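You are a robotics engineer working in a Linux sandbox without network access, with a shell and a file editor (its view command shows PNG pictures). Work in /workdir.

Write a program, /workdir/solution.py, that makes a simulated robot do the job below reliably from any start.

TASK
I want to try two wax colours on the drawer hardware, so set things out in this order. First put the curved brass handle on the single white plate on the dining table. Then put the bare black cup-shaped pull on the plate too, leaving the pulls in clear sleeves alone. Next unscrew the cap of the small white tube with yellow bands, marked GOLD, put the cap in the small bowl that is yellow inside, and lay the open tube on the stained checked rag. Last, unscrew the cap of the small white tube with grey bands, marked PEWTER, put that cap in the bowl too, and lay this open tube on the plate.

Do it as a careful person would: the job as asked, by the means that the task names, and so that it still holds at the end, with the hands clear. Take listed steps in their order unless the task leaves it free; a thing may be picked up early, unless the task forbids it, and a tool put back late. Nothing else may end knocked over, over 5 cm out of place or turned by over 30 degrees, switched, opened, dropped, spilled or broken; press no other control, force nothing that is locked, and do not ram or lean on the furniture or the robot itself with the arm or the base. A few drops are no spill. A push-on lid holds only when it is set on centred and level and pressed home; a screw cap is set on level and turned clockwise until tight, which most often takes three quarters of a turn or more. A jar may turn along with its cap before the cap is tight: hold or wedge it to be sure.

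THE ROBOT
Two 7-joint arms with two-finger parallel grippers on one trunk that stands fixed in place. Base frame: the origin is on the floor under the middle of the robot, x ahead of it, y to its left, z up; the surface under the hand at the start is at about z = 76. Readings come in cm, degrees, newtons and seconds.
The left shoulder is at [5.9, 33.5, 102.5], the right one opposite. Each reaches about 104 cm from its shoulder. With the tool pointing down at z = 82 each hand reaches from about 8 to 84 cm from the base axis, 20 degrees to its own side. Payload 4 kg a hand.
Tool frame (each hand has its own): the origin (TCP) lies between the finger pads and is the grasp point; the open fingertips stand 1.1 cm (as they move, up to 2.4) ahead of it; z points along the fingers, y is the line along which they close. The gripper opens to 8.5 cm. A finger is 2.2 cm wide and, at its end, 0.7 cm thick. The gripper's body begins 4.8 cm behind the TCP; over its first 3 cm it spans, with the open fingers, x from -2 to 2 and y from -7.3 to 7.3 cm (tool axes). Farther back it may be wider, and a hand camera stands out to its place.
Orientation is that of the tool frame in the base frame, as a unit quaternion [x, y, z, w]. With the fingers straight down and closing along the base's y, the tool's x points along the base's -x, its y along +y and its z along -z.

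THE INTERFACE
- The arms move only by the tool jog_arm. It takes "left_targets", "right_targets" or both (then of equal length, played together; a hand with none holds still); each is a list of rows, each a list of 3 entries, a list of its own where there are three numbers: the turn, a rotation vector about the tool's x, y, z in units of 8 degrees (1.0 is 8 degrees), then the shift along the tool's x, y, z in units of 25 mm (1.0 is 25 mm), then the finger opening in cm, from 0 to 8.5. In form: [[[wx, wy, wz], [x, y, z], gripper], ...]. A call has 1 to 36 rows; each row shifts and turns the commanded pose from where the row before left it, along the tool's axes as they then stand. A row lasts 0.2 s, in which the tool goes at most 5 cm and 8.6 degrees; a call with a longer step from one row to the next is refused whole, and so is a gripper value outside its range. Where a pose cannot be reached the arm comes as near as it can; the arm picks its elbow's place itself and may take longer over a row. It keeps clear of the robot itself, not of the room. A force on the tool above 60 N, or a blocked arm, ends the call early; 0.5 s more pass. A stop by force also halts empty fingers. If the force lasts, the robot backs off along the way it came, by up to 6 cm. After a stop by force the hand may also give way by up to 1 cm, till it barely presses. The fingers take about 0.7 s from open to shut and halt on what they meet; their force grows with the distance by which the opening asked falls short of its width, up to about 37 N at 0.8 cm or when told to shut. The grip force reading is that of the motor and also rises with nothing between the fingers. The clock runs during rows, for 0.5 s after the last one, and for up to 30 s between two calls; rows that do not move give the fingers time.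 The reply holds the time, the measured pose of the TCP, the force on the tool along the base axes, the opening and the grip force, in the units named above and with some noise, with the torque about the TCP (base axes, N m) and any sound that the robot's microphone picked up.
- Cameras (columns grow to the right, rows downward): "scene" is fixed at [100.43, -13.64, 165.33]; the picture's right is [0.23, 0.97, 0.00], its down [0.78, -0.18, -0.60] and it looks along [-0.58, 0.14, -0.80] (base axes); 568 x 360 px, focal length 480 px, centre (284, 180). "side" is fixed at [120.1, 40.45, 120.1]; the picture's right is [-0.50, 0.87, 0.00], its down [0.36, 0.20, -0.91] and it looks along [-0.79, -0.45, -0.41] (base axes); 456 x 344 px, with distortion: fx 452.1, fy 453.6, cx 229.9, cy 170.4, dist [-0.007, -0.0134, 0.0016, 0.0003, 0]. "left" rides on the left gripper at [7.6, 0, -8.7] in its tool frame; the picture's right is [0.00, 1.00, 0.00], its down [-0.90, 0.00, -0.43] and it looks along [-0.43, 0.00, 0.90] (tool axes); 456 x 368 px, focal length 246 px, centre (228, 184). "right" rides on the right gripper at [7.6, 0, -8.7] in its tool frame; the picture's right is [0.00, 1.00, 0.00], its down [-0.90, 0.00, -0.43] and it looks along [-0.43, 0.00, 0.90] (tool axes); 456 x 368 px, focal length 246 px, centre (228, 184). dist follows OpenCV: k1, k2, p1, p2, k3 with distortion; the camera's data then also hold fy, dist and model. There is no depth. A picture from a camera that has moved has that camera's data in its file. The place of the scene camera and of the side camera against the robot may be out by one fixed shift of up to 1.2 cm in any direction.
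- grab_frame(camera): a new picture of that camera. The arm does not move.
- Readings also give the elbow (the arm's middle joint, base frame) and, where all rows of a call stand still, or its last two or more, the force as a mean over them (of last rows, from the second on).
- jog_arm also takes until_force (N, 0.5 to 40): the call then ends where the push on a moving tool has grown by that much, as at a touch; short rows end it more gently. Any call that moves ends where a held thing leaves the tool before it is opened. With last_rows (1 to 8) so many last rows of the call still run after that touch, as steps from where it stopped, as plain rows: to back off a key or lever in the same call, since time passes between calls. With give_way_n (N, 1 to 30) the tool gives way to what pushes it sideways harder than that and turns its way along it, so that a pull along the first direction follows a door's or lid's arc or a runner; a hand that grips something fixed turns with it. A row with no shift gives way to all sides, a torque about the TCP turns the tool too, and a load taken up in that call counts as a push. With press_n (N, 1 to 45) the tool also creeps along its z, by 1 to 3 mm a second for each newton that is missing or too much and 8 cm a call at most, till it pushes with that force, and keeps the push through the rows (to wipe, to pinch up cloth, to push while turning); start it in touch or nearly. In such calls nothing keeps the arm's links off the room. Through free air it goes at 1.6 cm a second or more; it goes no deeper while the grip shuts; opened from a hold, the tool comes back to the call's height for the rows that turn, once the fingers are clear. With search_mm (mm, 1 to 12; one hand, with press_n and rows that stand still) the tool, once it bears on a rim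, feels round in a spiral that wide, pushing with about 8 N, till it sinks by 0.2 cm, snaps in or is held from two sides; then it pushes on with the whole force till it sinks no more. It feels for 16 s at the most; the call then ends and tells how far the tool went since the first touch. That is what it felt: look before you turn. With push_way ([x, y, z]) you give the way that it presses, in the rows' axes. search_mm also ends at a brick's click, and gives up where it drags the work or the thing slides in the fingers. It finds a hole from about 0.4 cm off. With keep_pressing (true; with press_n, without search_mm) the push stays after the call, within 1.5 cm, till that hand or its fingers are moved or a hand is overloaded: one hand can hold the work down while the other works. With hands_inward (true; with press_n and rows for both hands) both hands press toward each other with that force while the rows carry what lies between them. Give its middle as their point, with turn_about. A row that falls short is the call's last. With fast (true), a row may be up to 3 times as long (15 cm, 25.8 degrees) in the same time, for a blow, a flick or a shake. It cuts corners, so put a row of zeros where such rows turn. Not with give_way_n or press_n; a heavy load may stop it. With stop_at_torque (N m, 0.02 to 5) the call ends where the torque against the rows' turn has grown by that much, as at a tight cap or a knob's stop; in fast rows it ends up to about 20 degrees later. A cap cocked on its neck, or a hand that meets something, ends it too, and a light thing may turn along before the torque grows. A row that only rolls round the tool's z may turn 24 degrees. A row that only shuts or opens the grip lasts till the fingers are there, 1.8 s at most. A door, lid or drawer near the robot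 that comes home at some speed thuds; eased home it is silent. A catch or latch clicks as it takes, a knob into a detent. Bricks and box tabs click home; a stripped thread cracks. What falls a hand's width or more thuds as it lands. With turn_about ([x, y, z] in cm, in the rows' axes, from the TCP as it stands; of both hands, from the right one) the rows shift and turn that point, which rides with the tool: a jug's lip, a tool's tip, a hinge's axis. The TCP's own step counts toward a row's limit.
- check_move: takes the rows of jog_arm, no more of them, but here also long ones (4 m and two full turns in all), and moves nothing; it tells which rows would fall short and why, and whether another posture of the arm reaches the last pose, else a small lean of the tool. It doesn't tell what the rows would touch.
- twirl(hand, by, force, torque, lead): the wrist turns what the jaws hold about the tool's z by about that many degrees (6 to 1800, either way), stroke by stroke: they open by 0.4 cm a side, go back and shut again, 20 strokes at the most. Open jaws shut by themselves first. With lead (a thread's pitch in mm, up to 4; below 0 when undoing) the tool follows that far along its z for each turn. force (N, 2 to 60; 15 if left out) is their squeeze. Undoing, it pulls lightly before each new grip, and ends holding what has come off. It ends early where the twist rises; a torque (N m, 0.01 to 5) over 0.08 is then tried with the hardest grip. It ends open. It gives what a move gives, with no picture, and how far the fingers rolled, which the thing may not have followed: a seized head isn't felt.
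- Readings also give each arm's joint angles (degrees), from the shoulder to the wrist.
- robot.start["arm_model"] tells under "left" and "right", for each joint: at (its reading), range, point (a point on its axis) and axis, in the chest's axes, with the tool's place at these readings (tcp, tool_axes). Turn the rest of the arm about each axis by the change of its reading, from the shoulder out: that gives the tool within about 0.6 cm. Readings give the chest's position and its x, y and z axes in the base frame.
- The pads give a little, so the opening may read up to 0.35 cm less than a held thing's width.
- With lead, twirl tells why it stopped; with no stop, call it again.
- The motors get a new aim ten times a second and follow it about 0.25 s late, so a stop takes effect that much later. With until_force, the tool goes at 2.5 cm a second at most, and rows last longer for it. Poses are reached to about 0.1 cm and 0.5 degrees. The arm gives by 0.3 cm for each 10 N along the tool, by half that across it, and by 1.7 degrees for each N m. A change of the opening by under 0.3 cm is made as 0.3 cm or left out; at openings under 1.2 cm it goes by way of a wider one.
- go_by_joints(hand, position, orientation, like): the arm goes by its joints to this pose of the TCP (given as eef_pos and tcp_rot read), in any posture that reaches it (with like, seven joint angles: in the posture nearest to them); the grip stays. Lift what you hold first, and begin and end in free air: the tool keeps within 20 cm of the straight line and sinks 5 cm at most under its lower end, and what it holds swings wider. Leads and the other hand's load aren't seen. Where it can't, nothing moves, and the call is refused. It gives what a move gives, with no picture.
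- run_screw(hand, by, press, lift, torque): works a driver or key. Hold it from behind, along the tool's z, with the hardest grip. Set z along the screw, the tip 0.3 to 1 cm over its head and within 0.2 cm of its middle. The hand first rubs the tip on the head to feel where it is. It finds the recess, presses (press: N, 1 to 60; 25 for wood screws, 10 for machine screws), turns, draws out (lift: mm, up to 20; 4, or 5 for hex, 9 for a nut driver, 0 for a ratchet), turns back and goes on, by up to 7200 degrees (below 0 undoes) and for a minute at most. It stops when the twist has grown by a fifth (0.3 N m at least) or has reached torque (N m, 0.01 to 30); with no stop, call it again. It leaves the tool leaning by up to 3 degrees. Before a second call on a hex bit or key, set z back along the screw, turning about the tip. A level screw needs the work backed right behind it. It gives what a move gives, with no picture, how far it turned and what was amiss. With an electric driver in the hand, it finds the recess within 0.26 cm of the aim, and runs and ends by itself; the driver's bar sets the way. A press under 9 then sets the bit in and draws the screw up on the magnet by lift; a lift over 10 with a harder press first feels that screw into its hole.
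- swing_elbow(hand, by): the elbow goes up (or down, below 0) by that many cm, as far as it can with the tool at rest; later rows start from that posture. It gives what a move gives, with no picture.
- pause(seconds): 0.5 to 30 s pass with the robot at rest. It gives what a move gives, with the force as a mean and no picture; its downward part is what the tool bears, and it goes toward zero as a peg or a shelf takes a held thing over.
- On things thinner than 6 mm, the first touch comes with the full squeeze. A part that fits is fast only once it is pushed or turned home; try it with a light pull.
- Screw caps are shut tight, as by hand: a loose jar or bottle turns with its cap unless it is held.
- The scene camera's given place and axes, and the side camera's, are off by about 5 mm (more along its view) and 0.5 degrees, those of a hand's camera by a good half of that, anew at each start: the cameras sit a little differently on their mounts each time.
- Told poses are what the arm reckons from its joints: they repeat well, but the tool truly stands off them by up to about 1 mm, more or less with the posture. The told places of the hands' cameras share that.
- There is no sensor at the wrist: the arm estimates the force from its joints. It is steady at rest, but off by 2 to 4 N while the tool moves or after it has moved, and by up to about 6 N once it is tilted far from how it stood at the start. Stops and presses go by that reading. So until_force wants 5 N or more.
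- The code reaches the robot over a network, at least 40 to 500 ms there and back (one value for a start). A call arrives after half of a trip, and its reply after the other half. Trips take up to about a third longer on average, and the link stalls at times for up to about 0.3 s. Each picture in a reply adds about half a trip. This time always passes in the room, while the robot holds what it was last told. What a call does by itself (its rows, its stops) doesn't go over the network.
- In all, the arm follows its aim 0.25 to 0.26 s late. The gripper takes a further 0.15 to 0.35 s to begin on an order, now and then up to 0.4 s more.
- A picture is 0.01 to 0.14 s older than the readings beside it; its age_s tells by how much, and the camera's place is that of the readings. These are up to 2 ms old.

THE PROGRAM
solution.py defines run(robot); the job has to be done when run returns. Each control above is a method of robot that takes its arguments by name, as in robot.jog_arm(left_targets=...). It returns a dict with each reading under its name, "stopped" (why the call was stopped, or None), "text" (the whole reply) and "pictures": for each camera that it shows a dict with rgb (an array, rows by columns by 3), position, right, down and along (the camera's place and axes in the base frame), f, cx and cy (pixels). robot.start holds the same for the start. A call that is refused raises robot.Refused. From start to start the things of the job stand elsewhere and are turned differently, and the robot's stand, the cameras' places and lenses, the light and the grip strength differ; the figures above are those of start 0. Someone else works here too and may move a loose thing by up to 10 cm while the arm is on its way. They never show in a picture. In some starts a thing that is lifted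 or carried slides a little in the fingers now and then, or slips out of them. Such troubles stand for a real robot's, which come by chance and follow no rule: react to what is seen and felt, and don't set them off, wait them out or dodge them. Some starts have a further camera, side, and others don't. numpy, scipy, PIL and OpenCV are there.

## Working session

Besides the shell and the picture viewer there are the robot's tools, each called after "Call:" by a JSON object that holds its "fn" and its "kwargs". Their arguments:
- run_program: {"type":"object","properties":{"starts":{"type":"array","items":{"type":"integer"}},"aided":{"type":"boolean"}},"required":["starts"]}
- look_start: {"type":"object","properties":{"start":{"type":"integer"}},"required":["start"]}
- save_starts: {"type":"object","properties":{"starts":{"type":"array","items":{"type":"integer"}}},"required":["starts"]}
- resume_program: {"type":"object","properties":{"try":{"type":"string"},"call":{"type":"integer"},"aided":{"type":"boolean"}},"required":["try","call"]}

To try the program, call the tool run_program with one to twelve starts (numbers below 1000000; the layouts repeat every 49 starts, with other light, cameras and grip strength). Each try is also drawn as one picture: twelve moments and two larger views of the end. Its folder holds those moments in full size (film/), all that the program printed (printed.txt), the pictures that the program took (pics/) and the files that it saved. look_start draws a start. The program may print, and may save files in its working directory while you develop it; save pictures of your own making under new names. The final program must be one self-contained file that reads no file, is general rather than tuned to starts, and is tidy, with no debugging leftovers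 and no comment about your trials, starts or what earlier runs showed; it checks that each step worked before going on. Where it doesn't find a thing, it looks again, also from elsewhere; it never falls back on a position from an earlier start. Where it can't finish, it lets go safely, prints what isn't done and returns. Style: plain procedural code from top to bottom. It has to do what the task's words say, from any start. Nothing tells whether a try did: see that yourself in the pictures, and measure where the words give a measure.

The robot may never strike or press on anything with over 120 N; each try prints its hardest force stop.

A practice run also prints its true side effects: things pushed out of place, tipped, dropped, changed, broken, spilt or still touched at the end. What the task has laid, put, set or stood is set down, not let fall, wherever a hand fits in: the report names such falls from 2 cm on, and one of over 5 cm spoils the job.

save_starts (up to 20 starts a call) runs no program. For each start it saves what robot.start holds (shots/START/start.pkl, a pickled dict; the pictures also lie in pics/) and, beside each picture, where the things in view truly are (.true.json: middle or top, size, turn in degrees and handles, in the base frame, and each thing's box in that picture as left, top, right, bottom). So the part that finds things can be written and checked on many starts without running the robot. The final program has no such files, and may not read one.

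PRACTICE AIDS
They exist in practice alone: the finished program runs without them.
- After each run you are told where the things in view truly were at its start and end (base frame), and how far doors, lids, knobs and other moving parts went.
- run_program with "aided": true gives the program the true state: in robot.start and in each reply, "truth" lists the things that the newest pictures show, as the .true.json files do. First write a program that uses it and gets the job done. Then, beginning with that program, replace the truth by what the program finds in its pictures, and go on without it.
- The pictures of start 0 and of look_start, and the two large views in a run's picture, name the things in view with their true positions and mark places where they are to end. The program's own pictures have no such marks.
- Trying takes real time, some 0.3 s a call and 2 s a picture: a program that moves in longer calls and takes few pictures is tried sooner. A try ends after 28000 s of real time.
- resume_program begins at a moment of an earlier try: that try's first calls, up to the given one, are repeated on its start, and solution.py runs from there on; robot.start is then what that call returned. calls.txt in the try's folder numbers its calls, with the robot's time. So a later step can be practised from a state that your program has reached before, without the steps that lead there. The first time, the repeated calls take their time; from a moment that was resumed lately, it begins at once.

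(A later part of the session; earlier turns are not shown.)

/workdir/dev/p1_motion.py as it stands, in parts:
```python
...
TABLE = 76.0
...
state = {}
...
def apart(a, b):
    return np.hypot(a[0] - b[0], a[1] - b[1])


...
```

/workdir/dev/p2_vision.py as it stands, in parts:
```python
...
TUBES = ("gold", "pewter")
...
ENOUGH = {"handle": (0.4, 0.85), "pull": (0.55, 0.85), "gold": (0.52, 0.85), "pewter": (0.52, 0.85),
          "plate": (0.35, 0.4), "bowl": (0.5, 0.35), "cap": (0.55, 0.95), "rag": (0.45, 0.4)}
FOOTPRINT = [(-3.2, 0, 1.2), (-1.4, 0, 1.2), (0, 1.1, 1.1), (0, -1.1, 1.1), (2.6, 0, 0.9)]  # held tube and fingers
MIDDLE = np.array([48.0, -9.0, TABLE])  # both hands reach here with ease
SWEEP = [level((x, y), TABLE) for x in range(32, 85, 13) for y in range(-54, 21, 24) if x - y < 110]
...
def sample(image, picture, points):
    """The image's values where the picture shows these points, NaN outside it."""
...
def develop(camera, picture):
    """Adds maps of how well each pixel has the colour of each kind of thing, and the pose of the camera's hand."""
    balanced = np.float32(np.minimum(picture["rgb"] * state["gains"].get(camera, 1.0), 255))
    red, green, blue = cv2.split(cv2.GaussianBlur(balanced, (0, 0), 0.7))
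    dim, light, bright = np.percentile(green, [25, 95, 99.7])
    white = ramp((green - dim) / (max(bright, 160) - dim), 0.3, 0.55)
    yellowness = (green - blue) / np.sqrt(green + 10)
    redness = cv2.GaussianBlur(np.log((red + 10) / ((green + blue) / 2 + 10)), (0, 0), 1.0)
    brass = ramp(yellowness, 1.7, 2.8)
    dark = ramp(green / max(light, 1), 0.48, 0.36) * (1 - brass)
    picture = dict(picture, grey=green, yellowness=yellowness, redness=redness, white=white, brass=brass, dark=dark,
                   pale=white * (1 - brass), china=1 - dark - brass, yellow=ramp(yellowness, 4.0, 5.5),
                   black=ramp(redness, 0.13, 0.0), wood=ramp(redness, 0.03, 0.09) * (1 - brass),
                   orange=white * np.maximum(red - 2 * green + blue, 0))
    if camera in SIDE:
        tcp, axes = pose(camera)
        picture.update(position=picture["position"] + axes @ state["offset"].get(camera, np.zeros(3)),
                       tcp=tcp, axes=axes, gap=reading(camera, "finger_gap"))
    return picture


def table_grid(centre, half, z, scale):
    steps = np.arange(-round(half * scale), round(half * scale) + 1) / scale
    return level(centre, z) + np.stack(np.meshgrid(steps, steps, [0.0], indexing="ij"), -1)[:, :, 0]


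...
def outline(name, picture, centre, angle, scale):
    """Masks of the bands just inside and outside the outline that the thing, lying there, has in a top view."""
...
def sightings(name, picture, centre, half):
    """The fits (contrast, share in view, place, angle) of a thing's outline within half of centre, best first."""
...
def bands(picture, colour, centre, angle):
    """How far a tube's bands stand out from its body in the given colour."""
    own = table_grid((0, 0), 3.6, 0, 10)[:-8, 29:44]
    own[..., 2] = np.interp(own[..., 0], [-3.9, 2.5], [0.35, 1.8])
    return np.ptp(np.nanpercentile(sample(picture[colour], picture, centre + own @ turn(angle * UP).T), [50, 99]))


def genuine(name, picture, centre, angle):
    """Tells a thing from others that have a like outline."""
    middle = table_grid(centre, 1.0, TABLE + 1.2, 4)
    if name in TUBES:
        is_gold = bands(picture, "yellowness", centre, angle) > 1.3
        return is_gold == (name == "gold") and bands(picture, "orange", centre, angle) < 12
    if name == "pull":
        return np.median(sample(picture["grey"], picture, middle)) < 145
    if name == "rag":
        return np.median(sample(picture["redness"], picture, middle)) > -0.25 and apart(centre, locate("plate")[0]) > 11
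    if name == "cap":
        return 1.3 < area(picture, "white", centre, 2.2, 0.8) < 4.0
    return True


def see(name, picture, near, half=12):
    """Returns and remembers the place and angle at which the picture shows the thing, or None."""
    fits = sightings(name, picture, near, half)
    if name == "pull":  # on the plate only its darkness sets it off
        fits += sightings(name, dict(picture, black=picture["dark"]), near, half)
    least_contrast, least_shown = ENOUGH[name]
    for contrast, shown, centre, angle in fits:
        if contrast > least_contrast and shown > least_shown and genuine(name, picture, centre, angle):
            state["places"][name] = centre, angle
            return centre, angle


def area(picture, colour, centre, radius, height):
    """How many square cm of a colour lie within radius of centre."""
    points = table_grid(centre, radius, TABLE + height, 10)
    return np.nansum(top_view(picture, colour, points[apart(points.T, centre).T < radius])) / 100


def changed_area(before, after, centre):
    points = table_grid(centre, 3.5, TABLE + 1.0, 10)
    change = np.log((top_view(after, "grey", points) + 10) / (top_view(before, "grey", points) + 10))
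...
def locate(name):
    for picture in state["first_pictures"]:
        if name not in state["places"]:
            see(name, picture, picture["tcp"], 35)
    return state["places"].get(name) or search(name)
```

```bash
cd /workdir/dev; cat dev_log.py; cat ev.py; cat ev8.py; cat ev9.py; cat data.py; cat show.py show2.py; ls ../runs
```

```text
# ---------------------------------------------------------------- DEV
import pickle, builtins, time as _time, sys as _sys
np.set_printoptions(precision=2,suppress=True,linewidth=200)
def log(*a):
    with open('log.txt','a') as f: builtins.print(*a,file=f)
def truths(n): return [t for t in state['reply'].get('truth',[]) if t['name']==n]
NAMES=dict(handle='curved brass handle',pull='cup pull',gold='gold wax tube',pewter='pewter wax tube',plate='tea plate',bowl='small bowl',rag='checked rag',cap='tube cap')
def _tag():
    f=_sys._getframe(2); n=[]
    while f and f.f_code.co_name!='run':
        if f.f_code.co_name not in('photo','look_at','wrapped','<listcomp>','locate'): n.append(f.f_code.co_name.replace('_','')+('-'+f.f_locals['name'] if isinstance(f.f_locals.get('name'),str) else ''))
        f=f.f_back
    return n[0] if n else 'start'
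_develop=develop
def develop(cam,pic):
    n=state['n']=state.get('n',0)+1; tag=_tag()
    if n>4 or tag!='start':
        pickle.dump(dict(pic=pic,cam=cam,reply={k:v for k,v in state['reply'].items() if k not in('pictures','text')}),open(f'p{n:02d}_{tag}_{cam}.pkl','wb')); log('PIC',n,tag,cam)
    return _develop(cam,pic)
def _wrap(name,fmt):
    f=globals()[name]
    def wrapped(*a,**k):
        r=f(*a,**k); log(name.upper(),*fmt(a,r)); return r
    globals()[name]=wrapped
_wrap('sightings',lambda a,r:[a[0],*['%.2f/%.2f@%.1f,%.1f,%d'%(s[0],s[1],s[2][0],s[2][1],s[3]) for s in r[:3]]])
_wrap('see',lambda a,r:[a[0],r and (r[0][:2],int(r[1])),'true',*[(t['centre'],t.get('yaw'),t.get('tilt')) for t in truths(NAMES[a[0]])]])
_wrap('area',lambda a,r:[a[1],round(r,1)])
_wrap('bands',lambda a,r:[a[1],round(r,1)])
_wrap('changed_area',lambda a,r:[round(r,1)])
_wrap('clear_spot',lambda a,r:[a[1],r-a[2]])
_wrap('camera_offset',lambda a,r:[r]); _wrap('white_balance',lambda a,r:[r])
_wrap('tube_tip',lambda a,r:[(r[0]-a[0]['tcp'])@a[0]['axes'],r[1]])
for _n in('search','unscrew','draw_cap','grip_cap','put_aside','set_down','go_elbow_up'): _wrap(_n,lambda a,r:[*a[:1],r])
_jog=jog
def jog(hand,steps,**stops):
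    r=_jog(hand,steps,**stops)
    log('  %5.1f'%state['reply']['clock'],hand[0],len(steps),np.round(pose(hand)[0],2),round(yaw_and_lean(pose(hand)[1])[0]),np.round(yaw_and_lean(pose(hand)[1])[1][:2]),'g',round(state['opening'][hand],2),reading(hand,'finger_gap'),reading(hand,'grip_force'),'F',reading(hand,'ft_force'),'q',np.round(reading(hand,'joint angles')[4:]),'e',round(reading(hand,'elbow')[2]),('STOP '+r[:90]) if r else '',*[l for l in state['reply']['text'].split('\n') if 'sound' in l.lower() or 'out of reach' in l.lower()])
    return r
import sys, time, collections
from data import *
cv2.setNumThreads(1)
np.set_printoptions(precision=2,suppress=True,linewidth=220)
exec(open('p1_motion.py').read()+open('p2_vision.py').read()+open('p3_task.py').read())
OFF=pickle.load(open('off2.pkl','rb')) if os.path.exists('off2.pkl') else {}
def dev(i):
    o,g=OFF.get((i['id'],i['hand']),(np.zeros(3),1.))
    state['reply']=i['reply']; state['offset']={i['hand']:o}; state['gains']={i['hand']:g}
    return develop(i['hand'],i['pic'])
def calibrate(I):
    new=False
    for i in I:
        k=i['id'],i['hand']
        if i['tag']=='start' and k not in OFF:
            OFF[k]=camera_offset(dev(i)),1.; OFF[k]=OFF[k][0],white_balance(dev(i)); new=True
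    if new: pickle.dump(OFF,open('off2.pkl','wb'))
def vis(name,p,pl):
    d=LOOKS[name][1]; g=np.concatenate([d[:,:3]+(d[:,3:]+.4)*heading(a) for a in range(0,360,20)])
    return np.isfinite(top_view(p,'grey',pl[0]+g@turn(pl[1]*UP).T)).mean()
# see() on the start pictures and survey pictures: misses and false finds
from ev import *
from multiprocessing import Pool
I=items(); calibrate(I)
I=[i for i in I if (i['tag']=='start' and i['id'][0]=='s') or i['tag']=='survey' or i['tag'].startswith('search')]
def one(k):
    i=I[k]; p=dev(i); out=[]
    for n in sys.argv[1:]:
        state['places']={'plate':tplace(i['things'],'plate')}; state['first_pictures']=[]
        pl=tplace(i['things'],n); v=vis(n,p,pl) if pl else 0
        S=sightings(n,p,p['tcp'],35)+(sightings(n,dict(p,black=p['dark']),p['tcp'],35) if n=='pull' else [])
        S=[s for s in S if s[1]>ENOUGH[n][1] and s[0]>.15]
        hit=[(s[0],genuine(n,p,*s[2:])) for s in S if pl and apart(s[2],pl[0])<(6 if n=='rag' else 2) and (n not in('handle','pull')+TUBES or abs(wrap(s[3]-pl[1]))<30)]
        miss=[s for s in S if not(pl and apart(s[2],pl[0])<(6 if n=='rag' else 2)) and genuine(n,p,*s[2:])]
        out.append((n,k,v,max(hit) if hit else (0,False),max(miss,key=lambda s:s[0]) if miss else None))
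    return out
t=time.time()
R=[r for o in Pool(2).map(one,range(len(I)),4) for r in o]; print(time.time()-t)
for n in sys.argv[1:]:
    r=[x for x in R if x[0]==n]; V=.6 if n in('plate','bowl','rag') else .99
    pos=sorted([(x[3][0]*x[3][1],x[3][0],I[x[1]]['id'],I[x[1]].get('n',''),I[x[1]]['hand'][0]) for x in r if x[2]>V])
    neg=sorted([(*x[4][:2],I[x[1]]['id'],I[x[1]].get('n',''),I[x[1]]['hand'][0],x[4][2][:2].round().tolist()) for x in r if x[4]],reverse=True)
    print('==',n,ENOUGH[n],len(pos),np.percentile([p[0] for p in pos],[0,5,25,50,100]))
    print(' low',*['%.2f(%.2f) %s %s %s;'%p for p in pos[:7]]); print(' neg',*['%.2f/%.2f %s %s %s %s;'%p for p in neg[:6]])
from ev import *
from multiprocessing import Pool
I=items(); calibrate(I)
I=[i for i in I if (i['tag']=='start' and i['id'][0]=='s') or i['tag'] in('survey','gold_hover','pewter_hover','pickup-gold','pickup-pewter')]
def one(k):
    i=I[k]; p=dev(i); out=[]
    for n in TUBES:
        pl=tplace(i['things'],n)
        if not pl or vis(n,p,pl)<.99 or pl[0][1]>0: continue
        a=[match(n,p,pl[0],1.5,10,pl[1]+f+np.arange(-8,9,4))[0].max() for f in(0,180)]
        s=sightings(n,p,pl[0],3)[0]
        out.append((n,k,a[0],a[0]-a[1],s[0],abs(wrap(s[3]-pl[1])),bands(p,'yellowness',*s[2:]),bands(p,'orange',*s[2:])))
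    return out
R=[r for o in Pool(2).map(one,range(len(I)),4) for r in o]
for n in TUBES:
  for st in(0,1):
    A=np.array([r[2:] for r in R if r[0]==n and st==(I[r[1]]['tag'] in('start','survey'))]); print(n,st,len(A),'score margin contrast ang yellow orange'); print(np.percentile(A,[0,2,50,98,100],axis=0))
for r in sorted(R,key=lambda r:r[4])[:5]+sorted(R,key=lambda r:r[3])[:4]: print(I[r[1]]['id'],I[r[1]]['tag'],r[0],np.array(r[2:]))
from util import *
from scipy.spatial.transform import Rotation
import re
NAMES=dict(handle='curved brass handle',pull='cup pull',gold='gold wax tube',pewter='pewter wax tube',plate='tea plate',bowl='small bowl',rag='checked rag')
def hd(a): return np.array([np.cos(np.radians(a)),np.sin(np.radians(a)),0])
def tplace(things,name):
    ts=[t for t in things if t['name']==NAMES[name]]
    if not ts: return None
    t=ts[0]; c=np.array([*t['centre'][:2],76.])
    if name=='handle': return c+1.25*hd(t['yaw']+90),t['yaw']+90
    if name=='pull': return c,t['yaw']+90
    if name in('gold','pewter'):
        ks=[np.array(k['centre']) for k in things if k['name']=='tube cap' and np.linalg.norm(np.array(k['centre'])-t['centre'])<4.3]
        return c,(np.degrees(np.arctan2(ks[0][1]-c[1],ks[0][0]-c[0])) if ks else t['yaw']-90)
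    return c,0
def items(shots=True,runs='0'):
    out=[]
    if shots:
      for s in sorted(int(x) for x in os.listdir('/workdir/shots')):
        d=load(s); th={}
        for cam in d['pictures']:
            for t in truth(s,cam): th[(t['name'],tuple(t.get('centre',t.get('top',[]))))]=t
        for h in('left','right'):
            out.append(dict(id=f's{s}',tag='start',hand=h,pic=d['pictures'][h],reply=d,things=list(th.values())))
    for f in sorted(glob.glob(f'/workdir/runs/{runs}*/p*_*.pkl')):
        if int(f.split('/')[-2][:3])<15: continue
        d=pickle.load(open(f,'rb'))
        if d['cam'] not in('left','right'): continue
        out.append(dict(id=f.split('/')[-2],n=os.path.basename(f).split('_')[0],tag='_'.join(os.path.basename(f).split('_')[1:-1]),hand=d['cam'],pic=d['pic'],reply=d['reply'],things=d['reply'].get('truth',[])))
    return out
import sys
from util import *
run=glob.glob(f'/workdir/runs/{sys.argv[1]}*')[0]
fs=sorted(f for pat in (sys.argv[2:] or ['']) for f in glob.glob(f'{run}/*{pat}*.pkl'))
ims=[cv2.resize(pickle.load(open(f,'rb'))['pic']['rgb'],(380,306),interpolation=cv2.INTER_AREA) if len(fs)>12 else pickle.load(open(f,'rb'))['pic']['rgb'] for f in fs]
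montage(ims,min(len(fs),5 if len(fs)>12 else 4),'/workdir/view/a.png',[os.path.basename(f)[:-4] for f in fs])
import sys
from util import *
fs=[f for pat in sys.argv[2:] for f in sorted(glob.glob(f'/workdir/runs/{sys.argv[1]}*/*{pat}*.pkl'))][:40]
ims=[pickle.load(open(f,'rb'))['pic']['rgb'] for f in fs]
if len(fs)>12: ims=[cv2.resize(i,(304,245),interpolation=cv2.INTER_AREA) for i in ims]
montage(ims,min(len(fs),6 if len(fs)>12 else 4),'/workdir/view/a.png',[f.split('/')[-2][9:]+' '+os.path.basename(f)[:-4] for f in fs])
003_start0
004_start0
005_start0
006_start0
007_start0
008_start0
009_start0
010_start0
011_start0
012_start0
013_start0
014_start0
015_start1
016_start10
016_start22
016_start29
016_start30
016_start31
016_start37
017_start37
018_start10
018_start13
018_start15
018_start22
018_start28
018_start31
018_start5
018_start8
019_start2
019_start3
019_start37
019_start4
```

```bash
cd /workdir/dev; cp p2_vision.py p2_vision_v19.py; cp p3_task.py p3_task_v19.py; cp p1_motion.py p1_motion_v19.py
python3 - <<'E'
s=open('p2_vision.py').read()
s=s.replace('''"plate": (0.35, 0.4), "bowl": (0.5, 0.35), "cap": (0.55, 0.95), "rag": (0.45, 0.4)}''','''"plate": (0.35, 0.4), "bowl": (0.5, 0.35), "cap": (0.55, 0.95), "rag": (0.45, 0.4)}''')
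s=s.replace('''                   orange=white * np.maximum(red - 2 * green + blue, 0))''','''                   orange=white * np.maximum(red - 2 * green + blue, 0), green=1 - (red + blue) / (2 * green + 1))''')
old=s[s.index('def genuine('):s.index('def area(')]
new='''def genuine(name, picture, centre, angle):
    """Tells a thing from others that have a like outline."""
    middle = table_grid(centre, 1.0, TABLE + 1.2, 4)
    if name in TUBES:
        if bands(picture, "yellowness", centre, angle) > 1.4 or known_at("gold", centre):
            return name == "gold"
        return name == "pewter" and bands(picture, "orange", centre, angle) < 10
    if name == "pull":
        return np.median(sample(picture["grey"], picture, middle)) < 145
    if name == "rag":
        return (np.median(sample(picture["redness"], picture, middle)) > -0.25 and apart(centre, locate("plate")[0]) > 11
                and np.median(sample(picture["green"], picture, middle)) < 0.12)
    if name == "cap":
        return 1.3 < area(picture, "white", centre, 2.2, 0.8) < 4.0
    return True


def known_at(name, centre):
    return name in state["places"] and apart(state["places"][name][0], centre) < 2.5


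def see(name, picture, near, half=12):
    """Returns and remembers the place and angle at which the picture shows the thing, or None."""
    fits = sightings(name, picture, near, half)
    if name == "pull":  # on the plate only its darkness sets it off
        fits += sightings(name, dict(picture, black=picture["dark"]), near, half)
    least_contrast, least_shown = ENOUGH[name]
    for contrast, shown, centre, angle in fits:
        clear = contrast > least_contrast and shown > least_shown and (shown > 0.7 or known_at(name, centre))
        if clear and WORK_X[0] < centre[0] < WORK_X[1] and genuine(name, picture, centre, angle):
            state["places"][name] = centre, angle
            return centre, angle


'''
s=s.replace(old,new)
s=s.replace('''MIDDLE = np.array([48.0, -9.0, TABLE])''','''WORK_X = (26.0, 91.0)  # from the table's near edge to the end of the arms' reach
MIDDLE = np.array([48.0, -9.0, TABLE])''')
open('p2_vision.py','w').write(s)
s=open('ev8.py').read()
s=s.replace("S=[s for s in S if s[1]>ENOUGH[n][1] and s[0]>.15]","S=[s for s in S if s[1]>max(.7,ENOUGH[n][1]) and s[0]>.15 and WORK_X[0]<s[2][0]<WORK_X[1]]").replace("V=.6 if","V=.8 if")
open('ev8.py','w').write(s)
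E
export OMP_NUM_THREADS=1 OPENBLAS_NUM_THREADS=1; python3 ev8.py rag gold pewter plate bowl handle pull
```

```text
411.79632091522217
== rag (0.45, 0.4) 94 [0.54 0.56 0.58 0.61 0.66]
 low 0.54(0.54) s8  l; 0.55(0.55) s0  l; 0.56(0.56) s29  l; 0.56(0.56) s21  l; 0.56(0.56) s1  l; 0.56(0.56) s62  l; 0.56(0.56) s258  l;
 neg 0.64/0.79 016_start37 p05 l [90.0, 8.0]; 0.38/0.70 018_start8 p05 l [89.0, 3.0]; 0.37/0.72 018_start13 p05 l [89.0, 2.0]; 0.30/0.79 018_start10 p05 l [89.0, 7.0]; 0.27/0.73 019_start4 p12 l [28.0, 18.0]; 0.27/1.00 s521  r [51.0, -13.0];
== gold (0.52, 0.85) 124 [0.   0.57 0.74 0.78 0.85]
 low 0.00(0.00) s77  l; 0.00(0.00) s83  l; 0.53(0.53) s76  l; 0.55(0.55) s521  l; 0.56(0.56) s66  r; 0.57(0.57) s27  l; 0.57(0.57) s26  l;
 neg 0.21/1.00 s374  l [42.0, 33.0]; 0.21/1.00 s423  l [42.0, 33.0]; 0.21/1.00 s75  l [37.0, 23.0]; 0.21/1.00 019_start37 p09 l [37.0, 1.0]; 0.21/1.00 s33  l [42.0, 28.0]; 0.21/1.00 s24  l [37.0, 33.0];
== pewter (0.52, 0.85) 109 [0.   0.68 0.74 0.78 0.85]
 low 0.00(0.00) s66  r; 0.66(0.66) 019_start4 p12 l; 0.67(0.67) s405  r; 0.67(0.67) s521  r; 0.68(0.68) 019_start37 p22 l; 0.68(0.68) 019_start4 p32 l; 0.68(0.68) 019_start4 p39 l;
 neg 0.41/1.00 019_start4 p11 l [51.0, 7.0]; 0.37/1.00 019_start4 p12 l [51.0, 6.0]; 0.36/1.00 016_start22 p06 r [63.0, -33.0]; 0.36/1.00 019_start4 p19 l [51.0, 7.0]; 0.35/1.00 018_start15 p06 r [63.0, -33.0]; 0.34/1.00 018_start22 p06 r [63.0, -33.0];
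== plate (0.35, 0.4) 53 [0.56 0.83 0.91 0.92 0.94]
 low 0.56(0.56) s30  l; 0.74(0.74) 019_start37 p15 l; 0.79(0.79) 019_start2 p14 r; 0.85(0.85) 019_start2 p06 r; 0.87(0.87) 019_start4 p32 l; 0.88(0.88) 019_start37 p22 l; 0.88(0.88) s0  l;
 neg
== bowl (0.5, 0.35) 13 [0.59 0.72 0.84 0.87 0.94]
 low 0.59(0.59) s521  r; 0.80(0.80) s83  r; 0.81(0.81) s27  r; 0.84(0.84) s31  r; 0.86(0.86) 019_start2 p26 r; 0.86(0.86) s59  r; 0.87(0.87) s129  r;
 neg
== handle (0.4, 0.85) 93 [0.39 0.6  0.65 0.69 0.78]
 low 0.39(0.39) s75  r; 0.49(0.49) 019_start4 p11 l; 0.56(0.56) 019_start37 p09 l; 0.58(0.58) s30  r; 0.59(0.59) 019_start2 p20 r; 0.60(0.60) s86  r; 0.61(0.61) s15  r;
 neg 0.25/1.00 s34  r [40.0, -41.0]; 0.25/1.00 s521  r [42.0, -37.0]; 0.24/1.00 s76  r [49.0, -48.0]; 0.23/1.00 s83  r [41.0, -47.0]; 0.23/1.00 s27  r [49.0, -47.0]; 0.23/1.00 s325  r [44.0, -43.0];
== pull (0.55, 0.85) 88 [0.   0.66 0.79 0.83 0.91]
 low 0.00(0.00) s37  l; 0.61(0.61) 019_start4 p06 l; 0.63(0.63) 019_start4 p11 l; 0.66(0.66) s83  l; 0.66(0.66) s64  l; 0.67(0.67) s9  l; 0.67(0.67) s24  l;
 neg 0.42/0.92 s209  r [63.0, -44.0]; 0.41/1.00 018_start10 p05 l [61.0, -10.0]; 0.39/0.86 s570  r [66.0, -6.0]; 0.39/1.00 016_start10 p05 l [61.0, -10.0]; 0.38/1.00 016_start22 p05 l [76.0, 5.0]; 0.38/1.00 018_start22 p05 l [76.0, 5.0];
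```

View /workdir/start0/pics/000_scene.png

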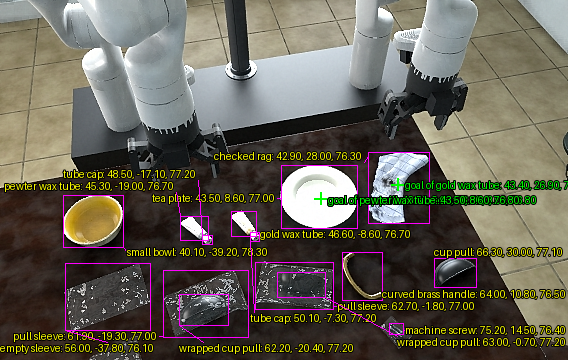

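```bash
cd /workdir/dev; python3 show.py 016_start37 p05 p06
```

```text
(no output)
```

View /workdir/view/a.png

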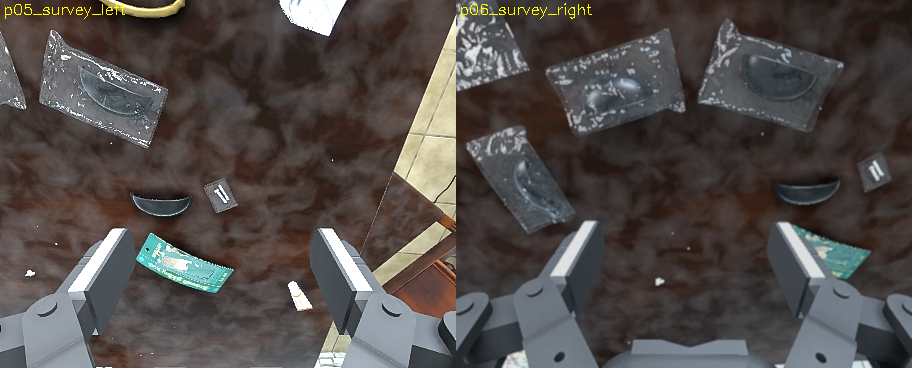

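```bash
cd /workdir/dev; python3 - <<'E'
s=open('p2_vision.py').read()
old=s[s.index('def genuine('):s.index('def known_at(')]
new='''def typical(picture, colour, centre, half):
    return np.nanmedian(sample(picture[colour], picture, table_grid(centre, half, TABLE + 1.2, 4)))


def genuine(name, picture, centre, angle):
    """Tells a thing from others that have a like outline."""
    if name in TUBES:
        if bands(picture, "yellowness", centre, angle) > 1.4 or known_at("gold", centre):
            return name == "gold"
        return name == "pewter" and bands(picture, "orange", centre, angle) < 10
    if name == "pull":
        return typical(picture, "grey", centre, 1.0) < 145
    if name == "rag":
        return typical(picture, "green", centre, 3.0) < 0.08 and apart(centre, locate("plate")[0]) > 11
    if name == "cap":
        return 1.3 < area(picture, "white", centre, 2.2, 0.8) < 4.0
    return True


'''
s=s.replace(old,new)
open('p2_vision.py','w').write(s)
E
export OMP_NUM_THREADS=1 OPENBLAS_NUM_THREADS=1; python3 ev8.py rag
```

```text
155.87092900276184
== rag (0.45, 0.4) 94 [0.54 0.56 0.58 0.61 0.66]
 low 0.54(0.54) s8  l; 0.55(0.55) s0  l; 0.56(0.56) s29  l; 0.56(0.56) s21  l; 0.56(0.56) s1  l; 0.56(0.56) s62  l; 0.56(0.56) s258  l;
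 neg 0.38/0.70 018_start8 p05 l [89.0, 3.0]; 0.27/0.73 019_start4 p12 l [28.0, 18.0]; 0.27/1.00 s521  r [51.0, -13.0]; 0.27/1.00 s66  r [46.0, -19.0]; 0.25/1.00 s25  r [46.0, -18.0]; 0.25/1.00 s81  r [46.0, -18.0];
```

```bash
cd /workdir/dev; cat p1_motion.py p2_vision.py p3_task.py dev_log.py > ../solution.py; python3 -c "import ast;ast.parse(open('../solution.py').read())"
```

```text
(no output)
```

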